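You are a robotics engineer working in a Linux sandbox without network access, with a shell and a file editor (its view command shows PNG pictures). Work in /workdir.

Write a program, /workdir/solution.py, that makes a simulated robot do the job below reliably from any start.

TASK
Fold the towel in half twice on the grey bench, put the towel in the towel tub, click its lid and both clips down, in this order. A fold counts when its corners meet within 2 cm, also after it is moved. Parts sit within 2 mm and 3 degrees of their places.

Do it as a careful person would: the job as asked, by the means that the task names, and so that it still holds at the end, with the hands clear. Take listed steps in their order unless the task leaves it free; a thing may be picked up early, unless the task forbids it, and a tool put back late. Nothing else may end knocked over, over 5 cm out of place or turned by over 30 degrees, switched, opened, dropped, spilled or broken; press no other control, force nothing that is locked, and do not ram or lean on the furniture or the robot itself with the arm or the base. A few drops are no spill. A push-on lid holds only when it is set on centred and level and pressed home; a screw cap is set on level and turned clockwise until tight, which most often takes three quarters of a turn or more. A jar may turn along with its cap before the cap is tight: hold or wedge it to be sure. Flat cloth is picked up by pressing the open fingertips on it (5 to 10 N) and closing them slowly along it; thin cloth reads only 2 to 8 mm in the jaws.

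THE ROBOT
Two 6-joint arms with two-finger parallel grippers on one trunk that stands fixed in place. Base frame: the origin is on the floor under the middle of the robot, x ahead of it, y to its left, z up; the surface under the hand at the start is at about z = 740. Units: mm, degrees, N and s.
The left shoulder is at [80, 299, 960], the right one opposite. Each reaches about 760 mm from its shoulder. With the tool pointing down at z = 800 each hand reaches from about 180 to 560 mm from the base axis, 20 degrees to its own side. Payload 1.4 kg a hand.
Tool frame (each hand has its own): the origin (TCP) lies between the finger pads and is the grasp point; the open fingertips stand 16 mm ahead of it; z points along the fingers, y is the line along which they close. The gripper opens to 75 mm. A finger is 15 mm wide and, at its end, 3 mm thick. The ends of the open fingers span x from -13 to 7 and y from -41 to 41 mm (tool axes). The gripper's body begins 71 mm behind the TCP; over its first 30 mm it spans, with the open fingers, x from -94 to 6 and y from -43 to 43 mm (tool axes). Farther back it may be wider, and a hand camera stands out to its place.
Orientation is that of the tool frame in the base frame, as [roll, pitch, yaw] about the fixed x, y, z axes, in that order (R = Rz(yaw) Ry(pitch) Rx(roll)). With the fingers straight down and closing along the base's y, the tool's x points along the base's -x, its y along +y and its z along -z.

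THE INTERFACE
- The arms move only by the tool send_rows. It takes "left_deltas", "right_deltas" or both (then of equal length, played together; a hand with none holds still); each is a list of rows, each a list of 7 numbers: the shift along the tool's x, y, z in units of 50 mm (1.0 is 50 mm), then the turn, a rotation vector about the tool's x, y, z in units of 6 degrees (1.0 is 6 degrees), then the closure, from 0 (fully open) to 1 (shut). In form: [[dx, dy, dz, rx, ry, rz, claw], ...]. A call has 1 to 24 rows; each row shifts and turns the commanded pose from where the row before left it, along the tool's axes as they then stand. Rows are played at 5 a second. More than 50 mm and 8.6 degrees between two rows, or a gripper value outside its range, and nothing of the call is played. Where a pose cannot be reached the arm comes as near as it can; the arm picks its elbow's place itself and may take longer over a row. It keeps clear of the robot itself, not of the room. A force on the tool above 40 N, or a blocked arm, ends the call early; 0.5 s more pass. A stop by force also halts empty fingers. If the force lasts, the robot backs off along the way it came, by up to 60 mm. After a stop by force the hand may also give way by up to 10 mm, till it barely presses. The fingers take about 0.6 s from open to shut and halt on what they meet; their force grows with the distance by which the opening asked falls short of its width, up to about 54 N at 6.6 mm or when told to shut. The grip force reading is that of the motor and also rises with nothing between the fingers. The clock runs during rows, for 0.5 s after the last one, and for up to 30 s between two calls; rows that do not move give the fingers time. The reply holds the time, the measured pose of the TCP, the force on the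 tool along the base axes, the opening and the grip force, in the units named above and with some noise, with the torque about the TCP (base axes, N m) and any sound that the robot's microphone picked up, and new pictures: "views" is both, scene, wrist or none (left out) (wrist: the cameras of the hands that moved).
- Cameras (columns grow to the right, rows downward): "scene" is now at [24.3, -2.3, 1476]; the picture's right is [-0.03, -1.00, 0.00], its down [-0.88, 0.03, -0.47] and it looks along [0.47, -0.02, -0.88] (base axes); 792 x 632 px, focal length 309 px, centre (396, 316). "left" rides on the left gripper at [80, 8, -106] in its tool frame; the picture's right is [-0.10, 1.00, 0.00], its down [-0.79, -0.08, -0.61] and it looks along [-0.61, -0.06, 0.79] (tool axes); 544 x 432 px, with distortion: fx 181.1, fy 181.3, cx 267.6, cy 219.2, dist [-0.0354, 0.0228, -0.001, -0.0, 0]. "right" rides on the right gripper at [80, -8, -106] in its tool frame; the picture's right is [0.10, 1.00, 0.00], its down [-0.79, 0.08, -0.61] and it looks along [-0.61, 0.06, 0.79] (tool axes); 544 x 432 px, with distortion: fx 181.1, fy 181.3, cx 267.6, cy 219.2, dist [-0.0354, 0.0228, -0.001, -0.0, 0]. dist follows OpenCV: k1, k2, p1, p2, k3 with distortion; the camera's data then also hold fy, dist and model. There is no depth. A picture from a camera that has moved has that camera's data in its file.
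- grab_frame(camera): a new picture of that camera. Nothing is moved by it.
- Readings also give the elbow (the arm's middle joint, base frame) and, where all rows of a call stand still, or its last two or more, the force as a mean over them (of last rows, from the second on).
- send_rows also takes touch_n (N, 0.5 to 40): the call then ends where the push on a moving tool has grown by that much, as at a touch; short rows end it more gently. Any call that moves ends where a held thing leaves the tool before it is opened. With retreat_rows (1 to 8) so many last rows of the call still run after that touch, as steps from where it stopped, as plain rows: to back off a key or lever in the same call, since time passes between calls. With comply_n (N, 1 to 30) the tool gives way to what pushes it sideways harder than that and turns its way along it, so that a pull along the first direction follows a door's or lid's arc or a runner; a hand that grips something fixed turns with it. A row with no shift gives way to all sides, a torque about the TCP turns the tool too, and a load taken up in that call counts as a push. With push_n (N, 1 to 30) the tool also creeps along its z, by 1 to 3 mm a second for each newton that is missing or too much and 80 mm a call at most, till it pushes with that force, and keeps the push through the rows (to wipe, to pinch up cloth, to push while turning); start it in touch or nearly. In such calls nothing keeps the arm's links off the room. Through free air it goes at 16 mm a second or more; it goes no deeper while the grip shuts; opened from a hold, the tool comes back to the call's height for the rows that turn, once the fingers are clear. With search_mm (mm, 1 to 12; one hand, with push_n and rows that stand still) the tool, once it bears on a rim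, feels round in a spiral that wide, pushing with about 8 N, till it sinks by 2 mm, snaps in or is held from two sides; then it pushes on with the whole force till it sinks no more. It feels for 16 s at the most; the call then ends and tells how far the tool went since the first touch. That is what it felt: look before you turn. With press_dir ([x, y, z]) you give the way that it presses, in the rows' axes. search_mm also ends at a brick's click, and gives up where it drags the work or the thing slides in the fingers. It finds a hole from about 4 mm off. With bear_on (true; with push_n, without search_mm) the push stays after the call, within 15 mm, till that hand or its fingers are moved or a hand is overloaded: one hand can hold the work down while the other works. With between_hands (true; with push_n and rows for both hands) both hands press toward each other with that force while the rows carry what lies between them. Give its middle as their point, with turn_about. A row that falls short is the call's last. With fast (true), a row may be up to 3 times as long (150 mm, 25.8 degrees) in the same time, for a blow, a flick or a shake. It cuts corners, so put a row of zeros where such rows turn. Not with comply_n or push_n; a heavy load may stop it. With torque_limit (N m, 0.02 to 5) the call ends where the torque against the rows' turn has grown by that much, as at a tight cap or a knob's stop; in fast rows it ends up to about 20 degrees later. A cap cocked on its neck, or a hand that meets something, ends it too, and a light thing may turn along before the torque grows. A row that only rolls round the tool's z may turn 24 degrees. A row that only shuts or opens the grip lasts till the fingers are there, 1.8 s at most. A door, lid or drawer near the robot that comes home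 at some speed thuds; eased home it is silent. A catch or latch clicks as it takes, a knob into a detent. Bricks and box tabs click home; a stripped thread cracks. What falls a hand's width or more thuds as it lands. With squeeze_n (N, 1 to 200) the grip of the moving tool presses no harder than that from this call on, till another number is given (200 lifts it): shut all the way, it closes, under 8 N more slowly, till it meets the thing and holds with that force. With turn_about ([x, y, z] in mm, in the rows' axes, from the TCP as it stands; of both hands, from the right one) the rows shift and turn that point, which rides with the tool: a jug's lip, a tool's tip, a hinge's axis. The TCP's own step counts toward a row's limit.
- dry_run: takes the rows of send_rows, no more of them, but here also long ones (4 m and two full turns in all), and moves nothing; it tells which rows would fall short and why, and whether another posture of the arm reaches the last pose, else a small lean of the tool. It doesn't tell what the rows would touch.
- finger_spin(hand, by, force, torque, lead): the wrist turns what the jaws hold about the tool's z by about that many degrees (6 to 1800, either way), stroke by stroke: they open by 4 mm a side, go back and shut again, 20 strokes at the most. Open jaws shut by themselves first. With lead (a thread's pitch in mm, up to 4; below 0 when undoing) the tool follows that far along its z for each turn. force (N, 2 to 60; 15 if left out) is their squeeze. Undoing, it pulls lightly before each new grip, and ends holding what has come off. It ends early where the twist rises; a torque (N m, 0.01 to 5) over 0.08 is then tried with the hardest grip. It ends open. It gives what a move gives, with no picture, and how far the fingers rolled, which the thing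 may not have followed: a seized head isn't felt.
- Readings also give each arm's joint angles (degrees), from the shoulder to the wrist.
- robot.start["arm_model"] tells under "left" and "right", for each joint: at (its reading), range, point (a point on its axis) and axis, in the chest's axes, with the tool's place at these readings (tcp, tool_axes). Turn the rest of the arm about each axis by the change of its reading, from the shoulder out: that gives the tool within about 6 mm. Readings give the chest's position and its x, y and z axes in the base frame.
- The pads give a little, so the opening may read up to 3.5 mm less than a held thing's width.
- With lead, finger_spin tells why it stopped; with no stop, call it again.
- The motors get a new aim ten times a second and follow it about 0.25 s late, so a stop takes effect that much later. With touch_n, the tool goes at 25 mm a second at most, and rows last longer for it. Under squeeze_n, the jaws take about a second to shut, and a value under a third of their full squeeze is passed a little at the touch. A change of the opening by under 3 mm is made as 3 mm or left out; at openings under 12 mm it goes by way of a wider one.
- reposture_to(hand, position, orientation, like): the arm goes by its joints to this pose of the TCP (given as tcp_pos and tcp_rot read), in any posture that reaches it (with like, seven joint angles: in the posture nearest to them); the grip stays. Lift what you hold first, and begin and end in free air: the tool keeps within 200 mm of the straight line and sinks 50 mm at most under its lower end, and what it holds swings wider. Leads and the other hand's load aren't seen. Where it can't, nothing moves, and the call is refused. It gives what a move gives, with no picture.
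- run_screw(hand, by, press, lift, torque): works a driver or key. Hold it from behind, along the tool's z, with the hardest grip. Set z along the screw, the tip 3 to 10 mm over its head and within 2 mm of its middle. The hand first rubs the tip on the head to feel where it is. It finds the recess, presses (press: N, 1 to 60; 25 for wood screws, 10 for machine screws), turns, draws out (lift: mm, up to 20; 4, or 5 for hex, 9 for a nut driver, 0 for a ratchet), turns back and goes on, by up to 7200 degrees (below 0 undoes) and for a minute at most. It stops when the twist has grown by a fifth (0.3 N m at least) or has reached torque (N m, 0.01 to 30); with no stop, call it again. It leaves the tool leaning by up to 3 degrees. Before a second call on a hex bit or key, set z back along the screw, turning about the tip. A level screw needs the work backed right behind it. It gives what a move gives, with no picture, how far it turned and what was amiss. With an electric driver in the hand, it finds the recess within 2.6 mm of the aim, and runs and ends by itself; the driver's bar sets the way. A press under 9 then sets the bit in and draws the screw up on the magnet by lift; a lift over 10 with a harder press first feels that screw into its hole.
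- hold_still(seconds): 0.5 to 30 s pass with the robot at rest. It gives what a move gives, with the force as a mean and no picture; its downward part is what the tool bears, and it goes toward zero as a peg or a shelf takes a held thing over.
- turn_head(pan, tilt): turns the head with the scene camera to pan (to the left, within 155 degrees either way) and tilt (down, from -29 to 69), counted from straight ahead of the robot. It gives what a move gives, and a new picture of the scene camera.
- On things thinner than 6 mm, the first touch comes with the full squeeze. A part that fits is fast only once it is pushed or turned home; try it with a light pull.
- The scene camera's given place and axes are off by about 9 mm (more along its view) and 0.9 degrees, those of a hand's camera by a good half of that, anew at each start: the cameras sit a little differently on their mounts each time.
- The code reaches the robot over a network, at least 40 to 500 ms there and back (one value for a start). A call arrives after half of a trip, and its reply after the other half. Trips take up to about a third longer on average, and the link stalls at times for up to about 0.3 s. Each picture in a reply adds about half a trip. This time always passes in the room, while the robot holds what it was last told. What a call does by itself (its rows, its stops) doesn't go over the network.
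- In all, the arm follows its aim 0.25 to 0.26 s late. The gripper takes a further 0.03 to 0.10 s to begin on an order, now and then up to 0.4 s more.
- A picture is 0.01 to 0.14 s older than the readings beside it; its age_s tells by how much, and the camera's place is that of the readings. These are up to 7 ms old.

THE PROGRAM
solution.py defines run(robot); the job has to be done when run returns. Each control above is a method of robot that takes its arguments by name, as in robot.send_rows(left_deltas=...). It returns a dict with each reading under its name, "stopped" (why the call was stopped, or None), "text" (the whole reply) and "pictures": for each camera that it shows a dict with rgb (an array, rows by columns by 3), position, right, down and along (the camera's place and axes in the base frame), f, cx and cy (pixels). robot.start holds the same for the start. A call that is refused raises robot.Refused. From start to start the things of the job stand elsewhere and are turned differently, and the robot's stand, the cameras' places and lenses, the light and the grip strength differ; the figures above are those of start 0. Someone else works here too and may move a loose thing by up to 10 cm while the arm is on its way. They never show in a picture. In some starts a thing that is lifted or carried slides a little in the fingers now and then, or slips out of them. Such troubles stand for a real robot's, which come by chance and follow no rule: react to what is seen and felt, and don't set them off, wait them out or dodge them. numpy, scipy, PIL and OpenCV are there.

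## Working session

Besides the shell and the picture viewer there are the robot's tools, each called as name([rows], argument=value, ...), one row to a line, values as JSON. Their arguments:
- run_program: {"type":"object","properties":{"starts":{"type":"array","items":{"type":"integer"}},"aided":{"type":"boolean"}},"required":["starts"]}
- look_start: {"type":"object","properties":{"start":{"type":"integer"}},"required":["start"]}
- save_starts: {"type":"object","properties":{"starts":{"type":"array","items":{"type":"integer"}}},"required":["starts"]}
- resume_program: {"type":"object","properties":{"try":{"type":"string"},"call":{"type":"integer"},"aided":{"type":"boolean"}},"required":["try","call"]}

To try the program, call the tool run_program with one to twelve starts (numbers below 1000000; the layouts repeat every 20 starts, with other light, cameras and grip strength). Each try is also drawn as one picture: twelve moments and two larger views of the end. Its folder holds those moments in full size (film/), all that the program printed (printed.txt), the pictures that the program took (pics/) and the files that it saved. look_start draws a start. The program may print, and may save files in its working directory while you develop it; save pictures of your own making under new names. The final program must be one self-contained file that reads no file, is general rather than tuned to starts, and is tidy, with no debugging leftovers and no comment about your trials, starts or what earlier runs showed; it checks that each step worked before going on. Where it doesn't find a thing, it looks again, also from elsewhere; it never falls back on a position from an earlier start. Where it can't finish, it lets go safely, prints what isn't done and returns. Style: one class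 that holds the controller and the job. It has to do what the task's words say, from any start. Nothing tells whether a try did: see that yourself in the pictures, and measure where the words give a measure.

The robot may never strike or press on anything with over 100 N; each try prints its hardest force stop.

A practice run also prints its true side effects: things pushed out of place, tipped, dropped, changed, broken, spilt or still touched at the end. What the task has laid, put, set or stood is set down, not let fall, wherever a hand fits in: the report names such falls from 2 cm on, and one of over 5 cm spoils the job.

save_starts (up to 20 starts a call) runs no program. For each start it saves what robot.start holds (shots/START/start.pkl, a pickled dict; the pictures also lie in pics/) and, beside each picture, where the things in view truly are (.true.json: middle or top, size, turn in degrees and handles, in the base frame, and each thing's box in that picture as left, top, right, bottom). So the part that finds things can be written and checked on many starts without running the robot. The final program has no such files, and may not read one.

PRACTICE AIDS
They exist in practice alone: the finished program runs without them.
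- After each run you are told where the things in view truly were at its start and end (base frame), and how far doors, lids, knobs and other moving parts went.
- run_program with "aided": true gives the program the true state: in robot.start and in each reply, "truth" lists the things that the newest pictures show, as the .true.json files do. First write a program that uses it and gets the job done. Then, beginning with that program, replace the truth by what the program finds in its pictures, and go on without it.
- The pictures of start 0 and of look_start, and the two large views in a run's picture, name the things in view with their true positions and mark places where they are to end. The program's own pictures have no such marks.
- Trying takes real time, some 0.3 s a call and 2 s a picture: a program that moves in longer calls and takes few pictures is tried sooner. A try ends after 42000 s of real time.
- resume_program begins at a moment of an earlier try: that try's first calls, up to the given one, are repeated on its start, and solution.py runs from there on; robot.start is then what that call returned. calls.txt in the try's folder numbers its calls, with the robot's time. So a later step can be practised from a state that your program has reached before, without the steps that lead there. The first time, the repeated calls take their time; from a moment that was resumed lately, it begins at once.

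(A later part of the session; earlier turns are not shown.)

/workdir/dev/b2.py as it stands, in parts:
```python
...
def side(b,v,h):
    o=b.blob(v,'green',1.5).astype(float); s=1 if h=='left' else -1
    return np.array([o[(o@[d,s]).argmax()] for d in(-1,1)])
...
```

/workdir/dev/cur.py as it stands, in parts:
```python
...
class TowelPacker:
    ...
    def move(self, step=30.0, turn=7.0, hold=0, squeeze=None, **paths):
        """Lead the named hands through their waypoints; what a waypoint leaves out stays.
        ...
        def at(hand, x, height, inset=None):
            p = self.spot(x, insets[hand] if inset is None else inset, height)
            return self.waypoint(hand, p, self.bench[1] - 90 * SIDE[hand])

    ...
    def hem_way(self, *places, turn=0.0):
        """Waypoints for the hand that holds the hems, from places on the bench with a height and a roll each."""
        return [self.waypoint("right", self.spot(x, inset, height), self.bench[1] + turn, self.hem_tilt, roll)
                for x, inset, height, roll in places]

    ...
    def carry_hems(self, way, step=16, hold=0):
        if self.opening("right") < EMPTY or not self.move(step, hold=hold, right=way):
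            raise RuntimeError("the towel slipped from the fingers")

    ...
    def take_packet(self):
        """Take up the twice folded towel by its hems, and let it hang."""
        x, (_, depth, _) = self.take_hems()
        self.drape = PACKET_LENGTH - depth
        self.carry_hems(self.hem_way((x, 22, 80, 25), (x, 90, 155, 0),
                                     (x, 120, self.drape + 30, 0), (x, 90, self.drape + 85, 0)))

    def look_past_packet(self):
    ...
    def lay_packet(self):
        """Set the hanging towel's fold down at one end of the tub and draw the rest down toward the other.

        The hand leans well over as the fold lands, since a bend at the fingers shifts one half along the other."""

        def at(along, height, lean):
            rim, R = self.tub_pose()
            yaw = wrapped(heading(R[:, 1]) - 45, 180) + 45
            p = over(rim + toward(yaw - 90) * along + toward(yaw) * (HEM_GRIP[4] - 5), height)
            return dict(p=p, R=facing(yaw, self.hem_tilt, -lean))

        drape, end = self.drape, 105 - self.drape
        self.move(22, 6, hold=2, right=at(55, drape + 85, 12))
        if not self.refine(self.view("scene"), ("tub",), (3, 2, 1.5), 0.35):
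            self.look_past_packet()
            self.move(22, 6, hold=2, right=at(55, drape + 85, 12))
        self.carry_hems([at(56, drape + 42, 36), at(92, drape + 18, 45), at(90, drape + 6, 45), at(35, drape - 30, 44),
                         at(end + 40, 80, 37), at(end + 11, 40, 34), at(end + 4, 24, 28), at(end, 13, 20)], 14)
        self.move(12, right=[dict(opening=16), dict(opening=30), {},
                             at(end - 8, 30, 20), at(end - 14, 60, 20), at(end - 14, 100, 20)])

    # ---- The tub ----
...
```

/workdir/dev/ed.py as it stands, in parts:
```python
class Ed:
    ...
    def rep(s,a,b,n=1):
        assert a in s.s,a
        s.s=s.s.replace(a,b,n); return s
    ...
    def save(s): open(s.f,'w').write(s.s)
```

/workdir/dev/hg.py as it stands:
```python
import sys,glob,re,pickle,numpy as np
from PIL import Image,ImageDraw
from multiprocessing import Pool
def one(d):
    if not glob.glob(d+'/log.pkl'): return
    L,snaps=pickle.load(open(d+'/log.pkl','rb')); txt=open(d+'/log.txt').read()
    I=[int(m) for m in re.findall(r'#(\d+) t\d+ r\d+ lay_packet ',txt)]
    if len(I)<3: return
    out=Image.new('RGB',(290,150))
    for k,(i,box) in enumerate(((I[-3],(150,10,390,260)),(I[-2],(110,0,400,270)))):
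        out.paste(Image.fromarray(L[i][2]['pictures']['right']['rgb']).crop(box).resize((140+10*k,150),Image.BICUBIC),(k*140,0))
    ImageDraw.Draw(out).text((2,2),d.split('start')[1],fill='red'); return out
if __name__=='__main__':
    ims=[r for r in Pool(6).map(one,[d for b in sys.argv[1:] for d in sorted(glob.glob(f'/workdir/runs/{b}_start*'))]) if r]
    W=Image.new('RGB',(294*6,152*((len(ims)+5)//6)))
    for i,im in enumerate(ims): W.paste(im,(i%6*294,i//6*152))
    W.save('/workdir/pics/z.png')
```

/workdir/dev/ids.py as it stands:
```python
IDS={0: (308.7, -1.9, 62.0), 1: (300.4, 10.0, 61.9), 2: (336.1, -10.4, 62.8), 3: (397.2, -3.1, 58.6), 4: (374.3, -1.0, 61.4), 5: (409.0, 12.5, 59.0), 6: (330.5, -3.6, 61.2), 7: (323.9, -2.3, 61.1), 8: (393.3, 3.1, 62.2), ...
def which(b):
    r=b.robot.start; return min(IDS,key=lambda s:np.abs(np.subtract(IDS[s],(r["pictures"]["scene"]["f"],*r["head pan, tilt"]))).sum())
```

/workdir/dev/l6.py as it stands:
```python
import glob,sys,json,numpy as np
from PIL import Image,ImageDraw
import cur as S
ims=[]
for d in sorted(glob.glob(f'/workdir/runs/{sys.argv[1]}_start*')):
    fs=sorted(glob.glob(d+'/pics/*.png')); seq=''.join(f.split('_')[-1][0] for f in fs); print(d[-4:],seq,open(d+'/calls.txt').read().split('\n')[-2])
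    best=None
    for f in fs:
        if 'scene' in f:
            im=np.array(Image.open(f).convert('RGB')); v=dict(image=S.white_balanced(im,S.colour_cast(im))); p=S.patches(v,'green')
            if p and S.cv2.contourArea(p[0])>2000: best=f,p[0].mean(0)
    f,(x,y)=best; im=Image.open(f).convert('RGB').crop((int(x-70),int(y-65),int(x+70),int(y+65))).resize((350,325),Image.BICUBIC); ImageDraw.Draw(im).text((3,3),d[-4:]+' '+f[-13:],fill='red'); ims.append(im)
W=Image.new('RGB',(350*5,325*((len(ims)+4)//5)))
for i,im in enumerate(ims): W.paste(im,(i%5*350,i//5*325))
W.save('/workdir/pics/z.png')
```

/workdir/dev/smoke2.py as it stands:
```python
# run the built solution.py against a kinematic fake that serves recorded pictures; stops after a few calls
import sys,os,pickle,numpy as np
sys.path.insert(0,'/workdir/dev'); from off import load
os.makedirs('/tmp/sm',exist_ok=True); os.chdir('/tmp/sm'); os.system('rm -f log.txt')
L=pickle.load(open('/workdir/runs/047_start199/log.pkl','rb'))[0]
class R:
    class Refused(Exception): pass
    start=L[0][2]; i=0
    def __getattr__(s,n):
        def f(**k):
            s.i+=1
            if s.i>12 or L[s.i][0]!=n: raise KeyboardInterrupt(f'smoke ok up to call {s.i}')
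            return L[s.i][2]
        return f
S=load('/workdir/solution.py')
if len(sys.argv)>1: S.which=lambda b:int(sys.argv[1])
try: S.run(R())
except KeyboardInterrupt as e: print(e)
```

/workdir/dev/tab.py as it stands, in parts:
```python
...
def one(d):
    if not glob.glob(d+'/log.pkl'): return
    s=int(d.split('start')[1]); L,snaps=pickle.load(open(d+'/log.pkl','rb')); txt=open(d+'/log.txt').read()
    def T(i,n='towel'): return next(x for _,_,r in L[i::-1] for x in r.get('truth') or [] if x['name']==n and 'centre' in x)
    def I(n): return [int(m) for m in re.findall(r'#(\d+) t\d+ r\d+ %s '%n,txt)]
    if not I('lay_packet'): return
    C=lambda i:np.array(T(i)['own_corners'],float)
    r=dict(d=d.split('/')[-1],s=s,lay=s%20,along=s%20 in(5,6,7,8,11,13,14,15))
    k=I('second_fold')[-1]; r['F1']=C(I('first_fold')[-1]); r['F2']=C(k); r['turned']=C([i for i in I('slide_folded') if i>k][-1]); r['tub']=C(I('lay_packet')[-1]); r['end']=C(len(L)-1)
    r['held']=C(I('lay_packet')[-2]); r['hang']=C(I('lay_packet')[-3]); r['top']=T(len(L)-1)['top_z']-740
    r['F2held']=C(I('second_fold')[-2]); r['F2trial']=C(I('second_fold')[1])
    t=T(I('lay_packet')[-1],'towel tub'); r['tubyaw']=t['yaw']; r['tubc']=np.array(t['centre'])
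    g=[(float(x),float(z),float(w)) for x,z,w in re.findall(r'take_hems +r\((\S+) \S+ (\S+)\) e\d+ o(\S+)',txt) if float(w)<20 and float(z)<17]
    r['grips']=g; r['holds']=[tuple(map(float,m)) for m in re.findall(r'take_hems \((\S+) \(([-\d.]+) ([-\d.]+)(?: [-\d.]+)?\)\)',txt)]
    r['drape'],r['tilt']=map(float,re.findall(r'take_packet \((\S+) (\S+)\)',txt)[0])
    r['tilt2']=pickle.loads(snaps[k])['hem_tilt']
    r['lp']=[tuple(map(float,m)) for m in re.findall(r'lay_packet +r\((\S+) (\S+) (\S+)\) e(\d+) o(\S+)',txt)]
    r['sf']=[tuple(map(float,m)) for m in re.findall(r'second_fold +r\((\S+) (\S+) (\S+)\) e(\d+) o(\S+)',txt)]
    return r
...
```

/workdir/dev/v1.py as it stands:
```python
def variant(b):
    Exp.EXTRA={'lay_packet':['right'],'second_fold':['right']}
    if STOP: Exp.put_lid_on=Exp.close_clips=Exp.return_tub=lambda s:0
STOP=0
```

```bash
cd /workdir/dev; python3 - <<'E'
from ed import Ed
e=Ed('job.py')
e.rep('''"""Take up the twice folded towel by its hems, and let it hang."""''','''"""Take up the twice folded towel by its hems, and let it hang.

        The hand leans over on the way up, so that the loose corners do not both droop to the same side."""''')
e.rep("""        self.carry_hems(self.hem_way((x, 22, 80, 25), (x, 90, 155, 0),
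                                     (x, 120, self.drape + 30, 0), (x, 90, self.drape + 85, 0)))
""","""        self.carry_hems(self.hem_way((x, 22, 80, 10), (x, 90, 155, -25), (x, 120, self.drape + 30, -35),
                                     (x, 90, self.drape + 85, -35), (x, 90, self.drape + 85, 0)))
""")
e.rep("""        self.move(12, right=[dict(opening=16), dict(opening=30), {},
                             at(end - 8, 30, 20), at(end - 14, 60, 20), at(end - 14, 100, 20)])
""","""        self.move(12, right=[dict(opening=14), {}, at(end - 3, 21, 16), {}, {}, dict(opening=22), dict(opening=30), {},
                             at(end - 8, 33, 18), at(end - 14, 60, 20), at(end - 14, 100, 20)])
""")
e.rep("""shifts one half along the other.\"\"\"""","""shifts one half along the other.
        It rises a little before the jaws open wide, to keep them off the tub.\"\"\"""")
e.save()
Ed('tab.py').rep("if not I('lay_packet'): return","if len(I('lay_packet'))<3: return").save()
E
cat core.py job.py > cur.py; awk 'length>120' cur.py; sh mk.sh v1.py; python3 smoke2.py 2>&1 | tail -2
```

```text
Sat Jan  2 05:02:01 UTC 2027
smoke ok up to call 13
```

run_program(starts=[5010,4022,4018,4019,6002,7102,8021,8023,8025,8033,8036,8027], aided=true)

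```text
start 5010: the program ran to its end; ended at 264 s after 127 calls; force stops 0; side effects: none; picture: runs/118_start5010/film.png
truly, at the start (base frame, mm): towel middle [401.0, -167.0, 742.0], its own corners [[258.0, -343.0, 743.0], [539.0, -343.0, 741.0], [550.0, 8.0, 741.0], [255.0, 10.0, 741.0]], 93% lying open; grey bench top [469.0, 300.0, 740.0], turned -90.0 degrees; towel tub top [584.0, 193.0, 744.0], turned 93.0 degrees; towel tub middle [584.0, 193.0, 769.0], turned 93.0 degrees; blue tub lid middle [340.0, 162.0, 758.0], turned -87.0 degrees; right tub clip middle [347.0, 30.0, 754.0], turned to 99.9 degrees (shut 0.0, open 100.0); left tub clip middle [334.0, 294.0, 754.0], turned to 99.9 degrees (shut 0.0, open 100.0); crumpled t-shirt middle [372.0, 495.0, 770.0], its own corners (two of the hem, then the upper outer ends) [[295.0, 515.0, 742.0], [361.0, 466.0, 744.0], [360.0, 409.0, 741.0], [317.0, 584.0, 741.0]], the middle of its top edge [471.0, 470.0, 749.0], 18% lying open
truly, at the end (base frame, mm): grey bench top [469.0, 300.0, 740.0], turned -90.0 degrees; towel tub middle [569.0, 193.0, 769.0], turned 93.0 degrees; blue tub lid middle [569.0, 193.0, 808.0], turned -87.0 degrees; crumpled t-shirt middle [372.0, 495.0, 770.0], its own corners (two of the hem, then the upper outer ends) [[295.0, 515.0, 742.0], [361.0, 466.0, 744.0], [360.0, 409.0, 741.0], [317.0, 584.0, 741.0]], the middle of its top edge [471.0, 470.0, 749.0], 18% lying open; folded orange t-shirt middle [372.0, 785.0, 771.0], turned -89.0 degrees; folded orange t-shirt middle [381.0, 778.0, 750.0], turned -91.0 degrees; left tub clip middle [563.0, 313.0, 785.0], turned to -0.0 degrees (shut 0.0, open 100.0)
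truly, parts that move: right tub clip turns from 0 (shut) to 100 (open) degrees: 99.9 at the start, -0 to 99.9 on the way, -0 at the end; left tub clip turns from 0 (shut) to 100 (open) degrees: 99.9 at the start, -0 to 99.9 on the way, -0 at the end
The towel lies folded in the tub, and the lid and both clips are down.

start 4022: the program ran to its end; ended at 311 s after 122 calls; force stops 0; side effects: none; picture: runs/118_start4022/film.png
truly, at the start (base frame, mm): towel middle [339.0, -205.0, 742.0], its own corners [[197.0, -382.0, 743.0], [477.0, -381.0, 741.0], [488.0, -30.0, 741.0], [193.0, -29.0, 741.0]], 95% lying open; grey bench top [419.0, 250.0, 740.0], turned -90.0 degrees; towel tub top [569.0, 120.0, 744.0], turned 92.0 degrees; towel tub middle [569.0, 120.0, 769.0], turned 92.0 degrees; blue tub lid middle [284.0, 181.0, 758.0], turned -87.0 degrees; right tub clip middle [290.0, 49.0, 754.0], turned to 99.9 degrees (shut 0.0, open 100.0); left tub clip middle [278.0, 313.0, 754.0], turned to 99.9 degrees (shut 0.0, open 100.0); crumpled t-shirt middle [322.0, 445.0, 770.0], its own corners (two of the hem, then the upper outer ends) [[245.0, 465.0, 742.0], [311.0, 416.0, 744.0], [310.0, 359.0, 741.0], [267.0, 534.0, 741.0]], the middle of its top edge [421.0, 420.0, 749.0], 18% lying open
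truly, at the end (base frame, mm): grey bench top [419.0, 250.0, 740.0], turned -90.0 degrees; towel tub middle [557.0, 116.0, 769.0], turned 92.0 degrees; blue tub lid middle [557.0, 116.0, 808.0], turned -88.0 degrees; crumpled t-shirt middle [322.0, 445.0, 770.0], its own corners (two of the hem, then the upper outer ends) [[245.0, 465.0, 742.0], [311.0, 416.0, 744.0], [310.0, 359.0, 741.0], [267.0, 534.0, 741.0]], the middle of its top edge [421.0, 420.0, 749.0], 18% lying open; folded orange t-shirt middle [322.0, 735.0, 771.0], turned -89.0 degrees; folded orange t-shirt middle [331.0, 728.0, 750.0], turned -91.0 degrees
truly, parts that move: right tub clip turns from 0 (shut) to 100 (open) degrees: 99.9 at the start, -0 to 99.9 on the way, -0 at the end; left tub clip turns from 0 (shut) to 100 (open) degrees: 99.9 at the start, -0 to 99.9 on the way, -0 at the end
The towel lies folded in the tub, and the lid and both clips are down.

start 4018: the program ran to its end; ended at 287 s after 136 calls; force stops 0; side effects: none; picture: runs/118_start4018/film.png
truly, at the start (base frame, mm): towel middle [460.0, -4.0, 742.0], its own corners [[305.0, -170.0, 743.0], [585.0, -190.0, 741.0], [621.0, 160.0, 741.0], [327.0, 182.0, 741.0]], 94% lying open; grey bench top [519.0, 450.0, 740.0], turned -90.0 degrees; towel tub top [646.0, 409.0, 744.0], turned -101.0 degrees; towel tub middle [646.0, 409.0, 769.0], turned -101.0 degrees; blue tub lid middle [390.0, 349.0, 758.0], turned -89.0 degrees; right tub clip middle [392.0, 216.0, 754.0], turned to 99.9 degrees (shut 0.0, open 100.0); left tub clip middle [388.0, 482.0, 754.0], turned to 99.9 degrees (shut 0.0, open 100.0)
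truly, at the end (base frame, mm): grey bench top [519.0, 450.0, 740.0], turned -90.0 degrees; towel tub middle [645.0, 406.0, 769.0], turned -101.0 degrees; blue tub lid middle [645.0, 406.0, 808.0], turned -101.0 degrees; crumpled t-shirt middle [422.0, 645.0, 770.0], its own corners (two of the hem, then the upper outer ends) [[345.0, 665.0, 742.0], [411.0, 616.0, 744.0], [410.0, 559.0, 741.0], [367.0, 734.0, 741.0]], the middle of its top edge [521.0, 620.0, 749.0], 18% lying open; left tub clip middle [667.0, 524.0, 785.0], turned to -0.0 degrees (shut 0.0, open 100.0)
truly, parts that move: right tub clip turns from 0 (shut) to 100 (open) degrees: 99.9 at the start, -0 to 99.9 on the way, -0 at the end; left tub clip turns from 0 (shut) to 100 (open) degrees: 99.9 at the start, -0 to 99.9 on the way, -0 at the end; mailer front wall turns from 90 (shut) to 0 (open) degrees: 0 at the start, 0 to 0 on the way, 0 at the end
The towel lies folded in the tub, and the lid and both clips are down.

start 4019: the program ran to its end; ended at 311 s after 123 calls; force stops 0; side effects: none; picture: runs/118_start4019/film.png
truly, at the start (base frame, mm): towel middle [370.0, -190.0, 742.0], its own corners [[233.0, -372.0, 743.0], [513.0, -362.0, 741.0], [513.0, -11.0, 741.0], [218.0, -19.0, 741.0]], 94% lying open; grey bench top [469.0, 250.0, 740.0], turned -90.0 degrees; towel tub top [620.0, 154.0, 744.0], turned -92.0 degrees; towel tub middle [620.0, 154.0, 769.0], turned -92.0 degrees; blue tub lid middle [355.0, 149.0, 758.0], turned -92.0 degrees; right tub clip middle [351.0, 17.0, 754.0], turned to 99.9 degrees (shut 0.0, open 100.0); left tub clip middle [359.0, 282.0, 754.0], turned to 99.9 degrees (shut 0.0, open 100.0); crumpled t-shirt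 middle [372.0, 445.0, 770.0], its own corners (two of the hem, then the upper outer ends) [[295.0, 465.0, 742.0], [361.0, 416.0, 744.0], [360.0, 359.0, 741.0], [317.0, 534.0, 741.0]], the middle of its top edge [471.0, 420.0, 749.0], 18% lying open
truly, at the end (base frame, mm): grey bench top [469.0, 250.0, 740.0], turned -90.0 degrees; towel tub middle [607.0, 155.0, 769.0], turned -91.0 degrees; blue tub lid middle [607.0, 155.0, 808.0], turned -91.0 degrees; crumpled t-shirt middle [372.0, 445.0, 770.0], its own corners (two of the hem, then the upper outer ends) [[295.0, 465.0, 742.0], [361.0, 416.0, 744.0], [360.0, 359.0, 741.0], [317.0, 534.0, 741.0]], the middle of its top edge [471.0, 420.0, 749.0], 18% lying open; folded orange t-shirt middle [372.0, 735.0, 771.0], turned -89.0 degrees; folded orange t-shirt middle [381.0, 728.0, 750.0], turned -91.0 degrees
truly, parts that move: right tub clip turns from 0 (shut) to 100 (open) degrees: 99.9 at the start, -0 to 99.9 on the way, -0 at the end; left tub clip turns from 0 (shut) to 100 (open) degrees: 99.9 at the start, -0 to 99.9 on the way, -0 at the end
The towel lies folded in the tub, and the lid and both clips are down.

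start 6002: the program ran to its end; ended at 289 s after 133 calls; force stops 0; side effects: none; picture: runs/118_start6002/film.png
truly, at the start (base frame, mm): towel middle [339.0, -205.0, 742.0], its own corners [[197.0, -382.0, 743.0], [477.0, -381.0, 741.0], [488.0, -30.0, 741.0], [193.0, -29.0, 741.0]], 95% lying open; grey bench top [419.0, 250.0, 740.0], turned -90.0 degrees; towel tub top [569.0, 120.0, 744.0], turned 92.0 degrees; towel tub middle [569.0, 120.0, 769.0], turned 92.0 degrees; blue tub lid middle [284.0, 181.0, 758.0], turned -87.0 degrees; crumpled t-shirt middle [322.0, 445.0, 770.0], its own corners (two of the hem, then the upper outer ends) [[245.0, 465.0, 742.0], [311.0, 416.0, 744.0], [310.0, 359.0, 741.0], [267.0, 534.0, 741.0]], the middle of its top edge [421.0, 420.0, 749.0], 18% lying open; left tub clip middle [278.0, 313.0, 754.0], turned to 99.9 degrees (shut 0.0, open 100.0); right tub clip middle [290.0, 49.0, 754.0], turned to 99.9 degrees (shut 0.0, open 100.0); folded orange t-shirt middle [322.0, 735.0, 771.0], turned -89.0 degrees; folded orange t-shirt middle [331.0, 728.0, 750.0], turned -91.0 degrees
truly, at the end (base frame, mm): grey bench top [419.0, 250.0, 740.0], turned -90.0 degrees; towel tub middle [560.0, 107.0, 769.0], turned 93.0 degrees; blue tub lid middle [560.0, 107.0, 808.0], turned -87.0 degrees; crumpled t-shirt middle [322.0, 445.0, 770.0], its own corners (two of the hem, then the upper outer ends) [[245.0, 465.0, 742.0], [311.0, 416.0, 744.0], [310.0, 359.0, 741.0], [267.0, 534.0, 741.0]], the middle of its top edge [421.0, 420.0, 749.0], 18% lying open; folded orange t-shirt middle [322.0, 735.0, 771.0], turned -89.0 degrees; folded orange t-shirt middle [331.0, 728.0, 750.0],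 turned -91.0 degrees
truly, parts that move: left tub clip turns from 0 (shut) to 100 (open) degrees: 99.9 at the start, -0 to 99.9 on the way, -0 at the end; right tub clip turns from 0 (shut) to 100 (open) degrees: 99.9 at the start, -0 to 99.9 on the way, -0 at the end
The towel lies folded in the tub, and the lid and both clips are down.

start 7102: the program ran to its end; ended at 273 s after 124 calls; force stops 0; side effects: none; picture: runs/118_start7102/film.png
truly, at the start (base frame, mm): towel middle [339.0, -205.0, 742.0], its own corners [[197.0, -382.0, 743.0], [477.0, -381.0, 741.0], [488.0, -30.0, 741.0], [193.0, -29.0, 741.0]], 95% lying open; grey bench top [419.0, 250.0, 740.0], turned -90.0 degrees; towel tub top [569.0, 120.0, 744.0], turned 92.0 degrees; towel tub middle [569.0, 120.0, 769.0], turned 92.0 degrees; blue tub lid middle [284.0, 181.0, 758.0], turned -87.0 degrees; crumpled t-shirt middle [322.0, 445.0, 770.0], its own corners (two of the hem, then the upper outer ends) [[245.0, 465.0, 742.0], [311.0, 416.0, 744.0], [310.0, 359.0, 741.0], [267.0, 534.0, 741.0]], the middle of its top edge [421.0, 420.0, 749.0], 18% lying open; left tub clip middle [278.0, 313.0, 754.0], turned to 99.9 degrees (shut 0.0, open 100.0); right tub clip middle [290.0, 49.0, 754.0], turned to 99.9 degrees (shut 0.0, open 100.0); folded orange t-shirt middle [322.0, 735.0, 771.0], turned -89.0 degrees; folded orange t-shirt middle [331.0, 728.0, 750.0], turned -91.0 degrees
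truly, at the end (base frame, mm): grey bench top [419.0, 250.0, 740.0], turned -90.0 degrees; towel tub middle [558.0, 110.0, 769.0], turned 92.0 degrees; blue tub lid middle [558.0, 110.0, 808.0], turned -88.0 degrees; crumpled t-shirt middle [322.0, 445.0, 770.0], its own corners (two of the hem, then the upper outer ends) [[245.0, 465.0, 742.0], [311.0, 416.0, 744.0], [310.0, 359.0, 741.0], [267.0, 534.0, 741.0]], the middle of its top edge [421.0, 420.0, 749.0], 18% lying open; folded orange t-shirt middle [322.0, 735.0, 771.0], turned -89.0 degrees; folded orange t-shirt middle [331.0, 728.0, 750.0], turned -91.0 degrees
truly, parts that move: left tub clip turns from 0 (shut) to 100 (open) degrees: 99.9 at the start, -0 to 99.9 on the way, -0 at the end; right tub clip turns from 0 (shut) to 100 (open) degrees: 99.9 at the start, -0 to 99.9 on the way, -0 at the end
The towel lies folded in the tub, and the lid and both clips are down.

start 8021: the program ran to its end; ended at 304 s after 138 calls; force stops 0; side effects: none; picture: runs/118_start8021/film.png
truly, at the start (base frame, mm): towel middle [389.0, -105.0, 742.0], its own corners [[247.0, -282.0, 743.0], [527.0, -281.0, 741.0], [538.0, 70.0, 741.0], [243.0, 71.0, 741.0]], 95% lying open; grey bench top [469.0, 350.0, 740.0], turned -90.0 degrees; towel tub top [600.0, 241.0, 744.0], turned -95.0 degrees; towel tub middle [600.0, 241.0, 769.0], turned -95.0 degrees; blue tub lid middle [337.0, 254.0, 758.0], turned -92.0 degrees; crumpled t-shirt middle [372.0, 545.0, 770.0], its own corners (two of the hem, then the upper outer ends) [[295.0, 565.0, 742.0], [361.0, 516.0, 744.0], [360.0, 459.0, 741.0], [317.0, 634.0, 741.0]], the middle of its top edge [471.0, 520.0, 749.0],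 18% lying open; left tub clip middle [340.0, 386.0, 754.0], turned to 99.9 degrees (shut 0.0, open 100.0); right tub clip middle [333.0, 121.0, 754.0], turned to 99.9 degrees (shut 0.0, open 100.0); folded orange t-shirt middle [372.0, 835.0, 771.0], turned -89.0 degrees; folded orange t-shirt middle [381.0, 828.0, 750.0], turned -91.0 degrees
truly, at the end (base frame, mm): grey bench top [469.0, 350.0, 740.0], turned -90.0 degrees; towel tub middle [598.0, 232.0, 769.0], turned -94.0 degrees; blue tub lid middle [598.0, 232.0, 808.0], turned -94.0 degrees; crumpled t-shirt middle [372.0, 545.0, 770.0], its own corners (two of the hem, then the upper outer ends) [[295.0, 565.0, 742.0], [361.0, 516.0, 744.0], [360.0, 459.0, 741.0], [317.0, 634.0, 741.0]], the middle of its top edge [471.0, 520.0, 749.0], 18% lying open; folded orange t-shirt middle [372.0, 835.0, 771.0], turned -89.0 degrees; folded orange t-shirt middle [381.0, 828.0, 750.0], turned -91.0 degrees; left tub clip middle [607.0, 352.0, 785.0], turned to -0.0 degrees (shut 0.0, open 100.0)
truly, parts that move: left tub clip turns from 0 (shut) to 100 (open) degrees: 99.9 at the start, -0 to 99.9 on the way, -0 at the end; right tub clip turns from 0 (shut) to 100 (open) degrees: 99.9 at the start, -0 to 99.9 on the way, -0 at the end
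The towel lies folded in the tub, and the lid and both clips are down.

start 8023: the program ran to its end; ended at 302 s after 133 calls; force stops 0; side effects: none; picture: runs/118_start8023/film.png
truly, at the start (base frame, mm): towel middle [463.0, -212.0, 742.0], its own corners [[319.0, -388.0, 743.0], [600.0, -389.0, 741.0], [613.0, -38.0, 741.0], [318.0, -35.0, 741.0]], 95% lying open; grey bench top [519.0, 250.0, 740.0], turned -90.0 degrees; towel tub top [652.0, 154.0, 744.0], turned 69.0 degrees; towel tub middle [652.0, 154.0, 769.0], turned 69.0 degrees; blue tub lid middle [389.0, 155.0, 758.0], turned -90.0 degrees; crumpled t-shirt middle [422.0, 445.0, 770.0], its own corners (two of the hem, then the upper outer ends) [[345.0, 465.0, 742.0], [411.0, 416.0, 744.0], [410.0, 359.0, 741.0], [367.0, 534.0, 741.0]], the middle of its top edge [521.0, 420.0, 749.0], 18% lying open; right tub clip middle [389.0, 22.0, 754.0], turned to 99.9 degrees (shut 0.0, open 100.0); left tub clip middle [389.0, 288.0, 754.0], turned to 99.9 degrees (shut 0.0, open 100.0); folded orange t-shirt middle [422.0, 735.0, 771.0], turned -89.0 degrees; folded orange t-shirt middle [431.0, 728.0, 750.0], turned -91.0 degrees
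truly, at the end (base frame, mm): grey bench top [519.0, 250.0, 740.0], turned -90.0 degrees; towel tub middle [652.0, 136.0, 769.0], turned 68.0 degrees; blue tub lid middle [652.0, 136.0, 808.0], turned -112.0 degrees; crumpled t-shirt middle [422.0, 445.0, 770.0], its own corners (two of the hem, then the upper outer ends) [[345.0, 465.0, 742.0], [411.0, 416.0, 744.0], [410.0, 359.0, 741.0], [367.0, 534.0, 741.0]], the middle of its top edge [521.0, 420.0, 749.0], 18% lying open; folded orange t-shirt middle [422.0, 735.0, 771.0], turned -89.0 degrees; folded orange t-shirt middle [431.0, 728.0, 750.0], turned -91.0 degrees
truly, parts that move: right tub clip turns from 0 (shut) to 100 (open) degrees: 99.9 at the start, -0 to 99.9 on the way, -0 at the end; left tub clip turns from 0 (shut) to 100 (open) degrees: 99.9 at the start, -0 to 99.9 on the way, -0 at the end; mailer right front ear turns from 90 (shut) to 0 (open) degrees: -0 at the start, -0 to -0 on the way, -0 at the end; mailer front wall turns from 90 (shut) to 0 (open) degrees: 0 at the start, 0 to 0 on the way, 0 at the end
The towel lies folded in the tub, and the lid and both clips are down.

start 8025: the program ran to its end; ended at 276 s after 124 calls; force stops 0; side effects: none; picture: runs/118_start8025/film.png
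truly, at the start (base frame, mm): towel middle [407.0, -41.0, 742.0], its own corners [[253.0, -208.0, 743.0], [532.0, -227.0, 741.0], [568.0, 123.0, 741.0], [273.0, 145.0, 741.0]], 94% lying open; grey bench top [519.0, 400.0, 740.0], turned -90.0 degrees; towel tub top [672.0, 378.0, 744.0], turned -8.0 degrees; towel tub middle [672.0, 378.0, 769.0], turned -8.0 degrees; blue tub lid middle [380.0, 329.0, 758.0], turned -95.0 degrees; right tub clip middle [369.0, 197.0, 754.0], turned to 99.9 degrees (shut 0.0, open 100.0); left tub clip middle [391.0, 461.0, 754.0], turned to 99.9 degrees (shut 0.0, open 100.0); crumpled t-shirt middle [422.0, 595.0, 770.0], its own corners (two of the hem, then the upper outer ends) [[345.0, 615.0, 742.0], [411.0, 566.0, 744.0], [410.0, 509.0, 741.0], [367.0, 684.0, 741.0]], the middle of its top edge [521.0, 570.0, 749.0], 18% lying open
truly, at the end (base frame, mm): grey bench top [519.0, 400.0, 740.0], turned -90.0 degrees; towel tub middle [666.0, 372.0, 769.0], turned -9.0 degrees; blue tub lid middle [666.0, 372.0, 808.0], turned -9.0 degrees; crumpled t-shirt middle [422.0, 595.0, 770.0], its own corners (two of the hem, then the upper outer ends) [[345.0, 615.0, 742.0], [411.0, 566.0, 744.0], [410.0, 509.0, 741.0], [367.0, 684.0, 741.0]], the middle of its top edge [521.0, 570.0, 749.0], 18% lying open; left tub clip middle [547.0, 391.0, 785.0], turned to -0.0 degrees (shut 0.0, open 100.0); folded orange t-shirt middle [422.0, 885.0, 771.0], turned -89.0 degrees; folded orange t-shirt middle [431.0, 878.0, 750.0], turned -91.0 degrees
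truly, parts that move: right tub clip turns from 0 (shut) to 100 (open) degrees: 99.9 at the start, -0 to 99.9 on the way, -0 at the end; left tub clip turns from 0 (shut) to 100 (open) degrees: 99.9 at the start, -0 to 99.9 on the way, -0 at the end; mailer front wall turns from 90 (shut) to 0 (open) degrees: 0 at the start, 0 to 0 on the way, 0 at the end
The towel lies folded in the tub, and the lid and both clips are down.

start 8033: the program ran to its end; ended at 295 s after 125 calls; force stops 0; side effects: none; picture: runs/118_start8033/film.png
truly, at the start (base frame, mm): towel middle [405.0, -31.0, 742.0], its own corners [[252.0, -199.0, 743.0], [532.0, -215.0, 741.0], [564.0, 135.0, 741.0], [270.0, 153.0, 741.0]], 94% lying open; grey bench top [519.0, 400.0, 740.0], turned -90.0 degrees; towel tub top [643.0, 328.0, 744.0], turned -7.0 degrees; towel tub middle [643.0, 328.0, 769.0], turned -7.0 degrees; blue tub lid middle [387.0, 296.0, 758.0], turned -92.0 degrees; right tub clip middle [382.0, 163.0, 754.0], turned to 99.9 degrees (shut 0.0, open 100.0); left tub clip middle [392.0, 428.0, 754.0], turned to 99.9 degrees (shut 0.0, open 100.0); crumpled t-shirt middle [422.0, 595.0, 770.0], its own corners (two of the hem, then the upper outer ends) [[345.0, 615.0, 742.0], [411.0, 566.0, 744.0], [410.0, 509.0, 741.0], [367.0, 684.0, 741.0]], the middle of its top edge [521.0, 570.0, 749.0], 18% lying open
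truly, at the end (base frame, mm): grey bench top [519.0, 400.0, 740.0], turned -90.0 degrees; towel tub middle [626.0, 327.0, 769.0], turned -7.0 degrees; blue tub lid middle [626.0, 327.0, 808.0], turned -7.0 degrees; crumpled t-shirt middle [422.0, 595.0, 770.0], its own corners (two of the hem, then the upper outer ends) [[345.0, 615.0, 742.0], [411.0, 566.0, 744.0], [410.0, 509.0, 741.0], [367.0, 684.0, 741.0]], the middle of its top edge [521.0, 570.0, 749.0], 18% lying open; left tub clip middle [506.0, 342.0, 785.0], turned to -0.0 degrees (shut 0.0, open 100.0); folded orange t-shirt middle [422.0, 885.0, 771.0], turned -89.0 degrees; folded orange t-shirt middle [431.0, 878.0, 750.0], turned -91.0 degrees
truly, parts that move: right tub clip turns from 0 (shut) to 100 (open) degrees: 99.9 at the start, -0 to 99.9 on the way, -0 at the end; left tub clip turns from 0 (shut) to 100 (open) degrees: 99.9 at the start, -0 to 99.9 on the way, -0 at the end; mailer front wall turns from 90 (shut) to 0 (open) degrees: 0 at the start, 0 to 0 on the way, 0 at the end
The towel lies folded in the tub, and the lid and both clips are down.

start 8036: the program ran to its end; ended at 296 s after 125 calls; force stops 0; side effects: none; picture: runs/118_start8036/film.png
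truly, at the start (base frame, mm): towel middle [395.0, -116.0, 742.0], its own corners [[253.0, -294.0, 743.0], [534.0, -292.0, 741.0], [543.0, 59.0, 741.0], [248.0, 59.0, 741.0]], 93% lying open; grey bench top [469.0, 350.0, 740.0], turned -90.0 degrees; towel tub top [600.0, 267.0, 744.0], turned -85.0 degrees; towel tub middle [600.0, 267.0, 769.0], turned -85.0 degrees; blue tub lid middle [336.0, 231.0, 758.0], turned 84.0 degrees; right tub clip middle [350.0, 363.0, 754.0], turned to 99.8 degrees (shut 0.0, open 100.0); left tub clip middle [322.0, 99.0, 754.0], turned to 99.8 degrees (shut 0.0, open 100.0); crumpled t-shirt middle [372.0, 545.0, 770.0], its own corners (two of the hem, then the upper outer ends) [[295.0, 565.0, 742.0], [361.0, 516.0, 744.0], [360.0, 459.0, 741.0], [317.0, 634.0, 741.0]], the middle of its top edge [471.0, 520.0, 749.0], 18% lying open
truly, at the end (base frame, mm): grey bench top [469.0, 350.0, 740.0], turned -90.0 degrees; towel tub middle [585.0, 264.0, 769.0], turned -85.0 degrees; blue tub lid middle [585.0, 264.0, 808.0], turned 95.0 degrees; crumpled t-shirt middle [372.0, 545.0, 770.0], its own corners (two of the hem, then the upper outer ends) [[295.0, 565.0, 742.0], [361.0, 516.0, 744.0], [360.0, 459.0, 741.0], [317.0, 634.0, 741.0]], the middle of its top edge [471.0, 520.0, 749.0], 18% lying open; folded orange t-shirt middle [372.0, 835.0, 771.0], turned -89.0 degrees; folded orange t-shirt middle [381.0, 828.0, 750.0], turned -91.0 degrees; right tub clip middle [574.0, 384.0, 785.0], turned to -0.0 degrees (shut 0.0, open 100.0)
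truly, parts that move: right tub clip turns from 0 (shut) to 100 (open) degrees: 99.8 at the start, -0 to 99.8 on the way, -0 at the end; left tub clip turns from 0 (shut) to 100 (open) degrees: 99.8 at the start, -0 to 99.8 on the way, -0 at the end
The towel lies folded in the tub, and the lid and both clips are down.

start 8027: the program ran to its end; ended at 320 s after 127 calls; force stops 0; side effects: none; picture: runs/118_start8027/film.png
truly, at the start (base frame, mm): towel middle [389.0, -155.0, 742.0], its own corners [[247.0, -332.0, 743.0], [527.0, -331.0, 741.0], [538.0, 20.0, 741.0], [243.0, 21.0, 741.0]], 95% lying open; grey bench top [469.0, 300.0, 740.0], turned -90.0 degrees; towel tub top [595.0, 138.0, 744.0], turned -3.0 degrees; towel tub middle [595.0, 138.0, 769.0], turned -3.0 degrees; blue tub lid middle [339.0, 156.0, 758.0], turned -94.0 degrees; right tub clip middle [331.0, 24.0, 754.0], turned to 99.9 degrees (shut 0.0, open 100.0); left tub clip middle [347.0, 289.0, 754.0], turned to 99.9 degrees (shut 0.0, open 100.0); crumpled t-shirt middle [372.0, 495.0, 770.0], its own corners (two of the hem, then the upper outer ends) [[295.0, 515.0, 742.0], [361.0, 466.0, 744.0], [360.0, 409.0, 741.0], [317.0, 584.0, 741.0]], the middle of its top edge [471.0, 470.0, 749.0], 18% lying open
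truly, at the end (base frame, mm): grey bench top [469.0, 300.0, 740.0], turned -90.0 degrees; towel tub middle [579.0, 138.0, 769.0], turned -3.0 degrees; blue tub lid middle [579.0, 138.0, 808.0], turned -3.0 degrees; crumpled t-shirt middle [372.0, 495.0, 770.0], its own corners (two of the hem, then the upper outer ends) [[295.0, 515.0, 742.0], [361.0, 466.0, 744.0], [360.0, 409.0, 741.0], [317.0, 584.0, 741.0]], the middle of its top edge [471.0, 470.0, 749.0], 18% lying open; folded orange t-shirt middle [372.0, 785.0, 771.0], turned -89.0 degrees; folded orange t-shirt middle [381.0, 778.0, 750.0], turned -91.0 degrees
truly, parts that move: right tub clip turns from 0 (shut) to 100 (open) degrees: 99.9 at the start, -0 to 99.9 on the way, -0 at the end; left tub clip turns from 0 (shut) to 100 (open) degrees: 99.9 at the start, -0 to 99.9 on the way, -0 at the end
The towel lies folded in the tub, and the lid and both clips are down.
```

```bash
cd /workdir/dev; python3 n2.py 118; python3 tb.py 118 | cut -c1-110; python3 l6.py 118 >/dev/null; cp ../pics/z.png ../pics/z1.png; python3 hg.py 118; python3 -c "
from PIL import Image
a=Image.open('/workdir/pics/z1.png').resize((1400,780)); b=Image.open('/workdir/pics/z.png'); m=Image.new('RGB',(b.width,780+b.height)); m.paste(a,(0,0)); m.paste(b,(0,780)); m.save('/workdir/pics/z.png')"
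```

```text
start lie | F1 | folded spread (side out) | turned | in tub | end | grips z/opening | slides
4018 x |  6  7 | 13 (  4  -7) | 15 (  4  -6) |  9 (  4  -0) |  9 top 20 | 3/2.8 4/4.8 | 0 1 pinches 1
4019 x |  8  7 | 12 ( -5  -4) | 13 ( -5  -4) | 10 ( -6   4) | 10 top 19 | 1/2.7 6/4.6 | 0 1 pinches 1
4022 x |  6  8 |  7 ( -1  -2) | 11 ( -2  -0) |  7 (  0   2) |  6 top 31 | 6/2.9 8/4.8 | 0 1 pinches 1
5010 x |  9  6 | 10 ( -1  -7) | 13 ( -2  -6) |  8 (  0   2) |  8 top 19 | -0/2.8 5/4.8 | 0 1 pinches 1
6002 x |  6  9 |  9 (  2  -2) | 13 (  2   0) | 11 (  2   9) | 12 top 21 | 9/3.0 4/15.6 7/6.0 | 0 2 pinches 1
7102 x |  7  5 |  6 ( -1  -0) | 11 ( -0   0) | 11 (  2   6) | 12 top 20 | 8/3.2 9/4.8 | 0 1 pinches 1
8021 x |  8  8 |  9 ( -2  -2) | 12 ( -2  -1) |  7 ( -1   2) |  7 top 18 | 1/3.0 6/5.5 | 0 1 pinches 2
8023 x |  9  6 |  8 (  0  -3) | 11 ( -2  -0) |  8 (  1   4) |  8 top 18 | 9/2.7 9/4.7 | 1 1 pinches 1
8025 a |  8  5 |  9 ( -3  -1) | 11 ( -4   1) | 10 ( -4   4) | 10 top 33 | 2/3.1 3/4.8 | 0 1 pinches 1
8027 a | 10  5 |  9 ( -5   1) | 12 ( -6   2) | 14 ( -7   6) | 14 top 17 | 8/3.0 7/5.0 | 0 2 pinches 1
8033 a |  7  6 | 12 (  2  -9) | 15 (  2  -7) |  8 ( -1   4) |  9 top 19 | 1/2.8 5/4.8 | 0 1 pinches 1
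8036 x | 11  8 | 13 ( -3  -4) | 12 ( -3  -2) | 11 ( -2   3) | 10 top 26 | 1/2.9 7/4.7 | 0 1 pinches 1
118_start4018      x drape 157 tilt 15 tip-tub  50.7 gap  62.3 z 19.9 | moved [0. 0.] [0. 0.] | towel y [-106.
118_start4019      x drape 161 tilt 18 tip-tub  60.0 gap  53.0 z 16.0 | moved [0. 0.] [0. 0.] | towel y [-109.
118_start4022      x drape 157 tilt 18 tip-tub  55.0 gap  58.0 z 18.6 | moved [0. 0.] [0. 0.] | towel y [-104.
118_start5010      x drape 156 tilt 15 tip-tub  50.0 gap  63.0 z 19.2 | moved [0. 0.] [0. 0.] | towel y [-107.
118_start6002      x drape 161 tilt 18 tip-tub  59.0 gap  54.0 z 20.3 | moved [0. 0.] [0. 0.] | towel y [-97. 
118_start7102      x drape 158 tilt 18 tip-tub  57.0 gap  56.0 z 18.1 | moved [0. 0.] [0. 0.] | towel y [-99. 
118_start8021      x drape 160 tilt 15 tip-tub  55.0 gap  58.0 z 19.6 | moved [0. 0.] [0. 0.] | towel y [-105.
118_start8023      x drape 155 tilt 18 tip-tub  57.0 gap  56.0 z 19.3 | moved [0. 0.] [0. 0.] | towel y [-101.
118_start8025      a drape 160 tilt 15 tip-tub  14.0 gap  91.0 z 17.9 | moved [0. 0.] [0. 0.] | towel y [-74. 
118_start8027      a drape 159 tilt 15 tip-tub  13.0 gap  92.0 z 14.4 | moved [0. 0.] [0. 0.] | towel y [-81. 
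118_start8033      a drape 156 tilt 15 tip-tub  13.0 gap  92.0 z 20.1 | moved [0. 0.] [0. 0.] | towel y [-78. 
118_start8036      x drape 159 tilt 15 tip-tub  47.1 gap  65.9 z 20.5 | moved [0. 0.] [0. 0.] | towel y [-104.
```

View /workdir/pics/z.png

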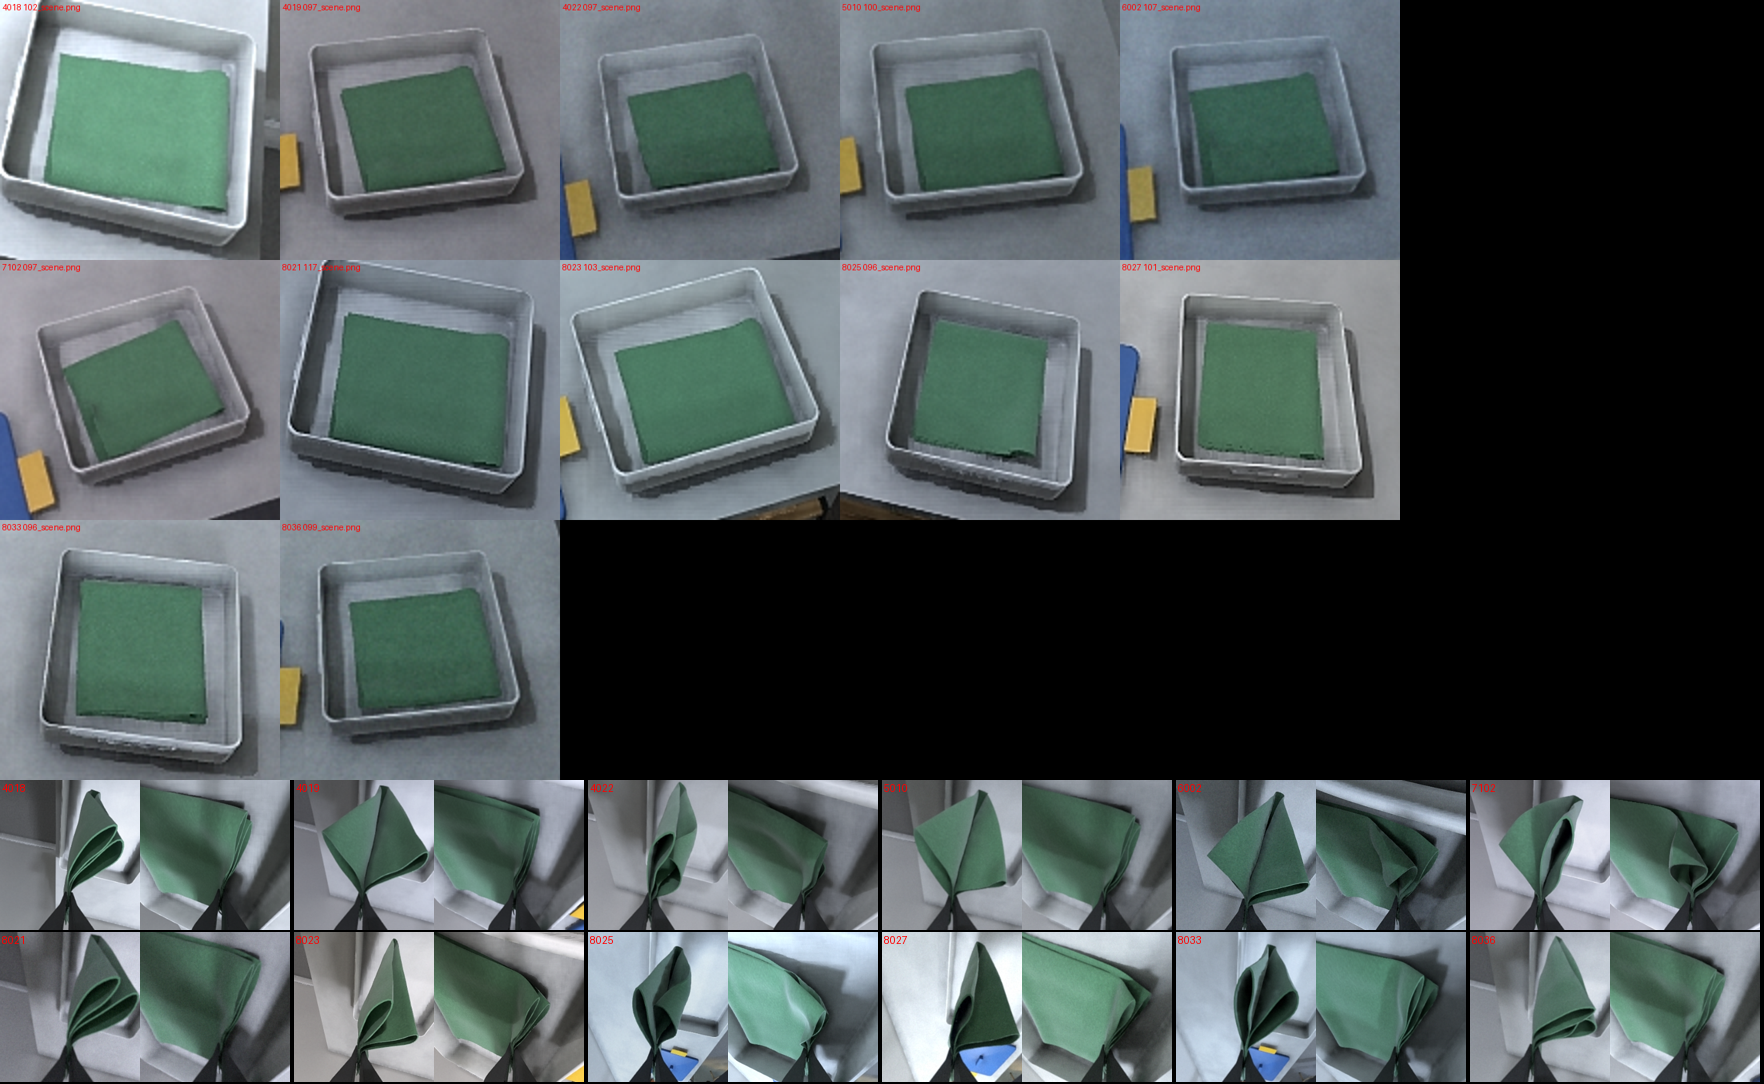

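```bash
cd /workdir/dev; cp core.py core_118.py; cp job.py job_118.py; cat mk.sh; sh mk.sh; cp /workdir/solution.py clean_119.py; md5sum /workdir/solution.py clean_119.py; wc -l /workdir/solution.py; python3 -c "import ast;ast.parse(open('/workdir/solution.py').read())"; grep -n -i "truth\|open(\|imwrite\|pickle\|debug" /workdir/solution.py | head; ls /workdir
```

```text
cd /workdir/dev
if [ -z "$1" ]; then cat core.py job.py > ../solution.py; else cat core.py job.py dbg.py arm0.py ids.py $@ > ../solution.py; fi; python3 -m py_compile ../solution.py; date
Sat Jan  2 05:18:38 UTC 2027
b23cb3bb0662c5f7a26fbd92dfb0fe79  /workdir/solution.py
b23cb3bb0662c5f7a26fbd92dfb0fe79  clean_119.py
1329 /workdir/solution.py
__pycache__
dev
pics
runs
shots
solution.py
start0
tab.py
```

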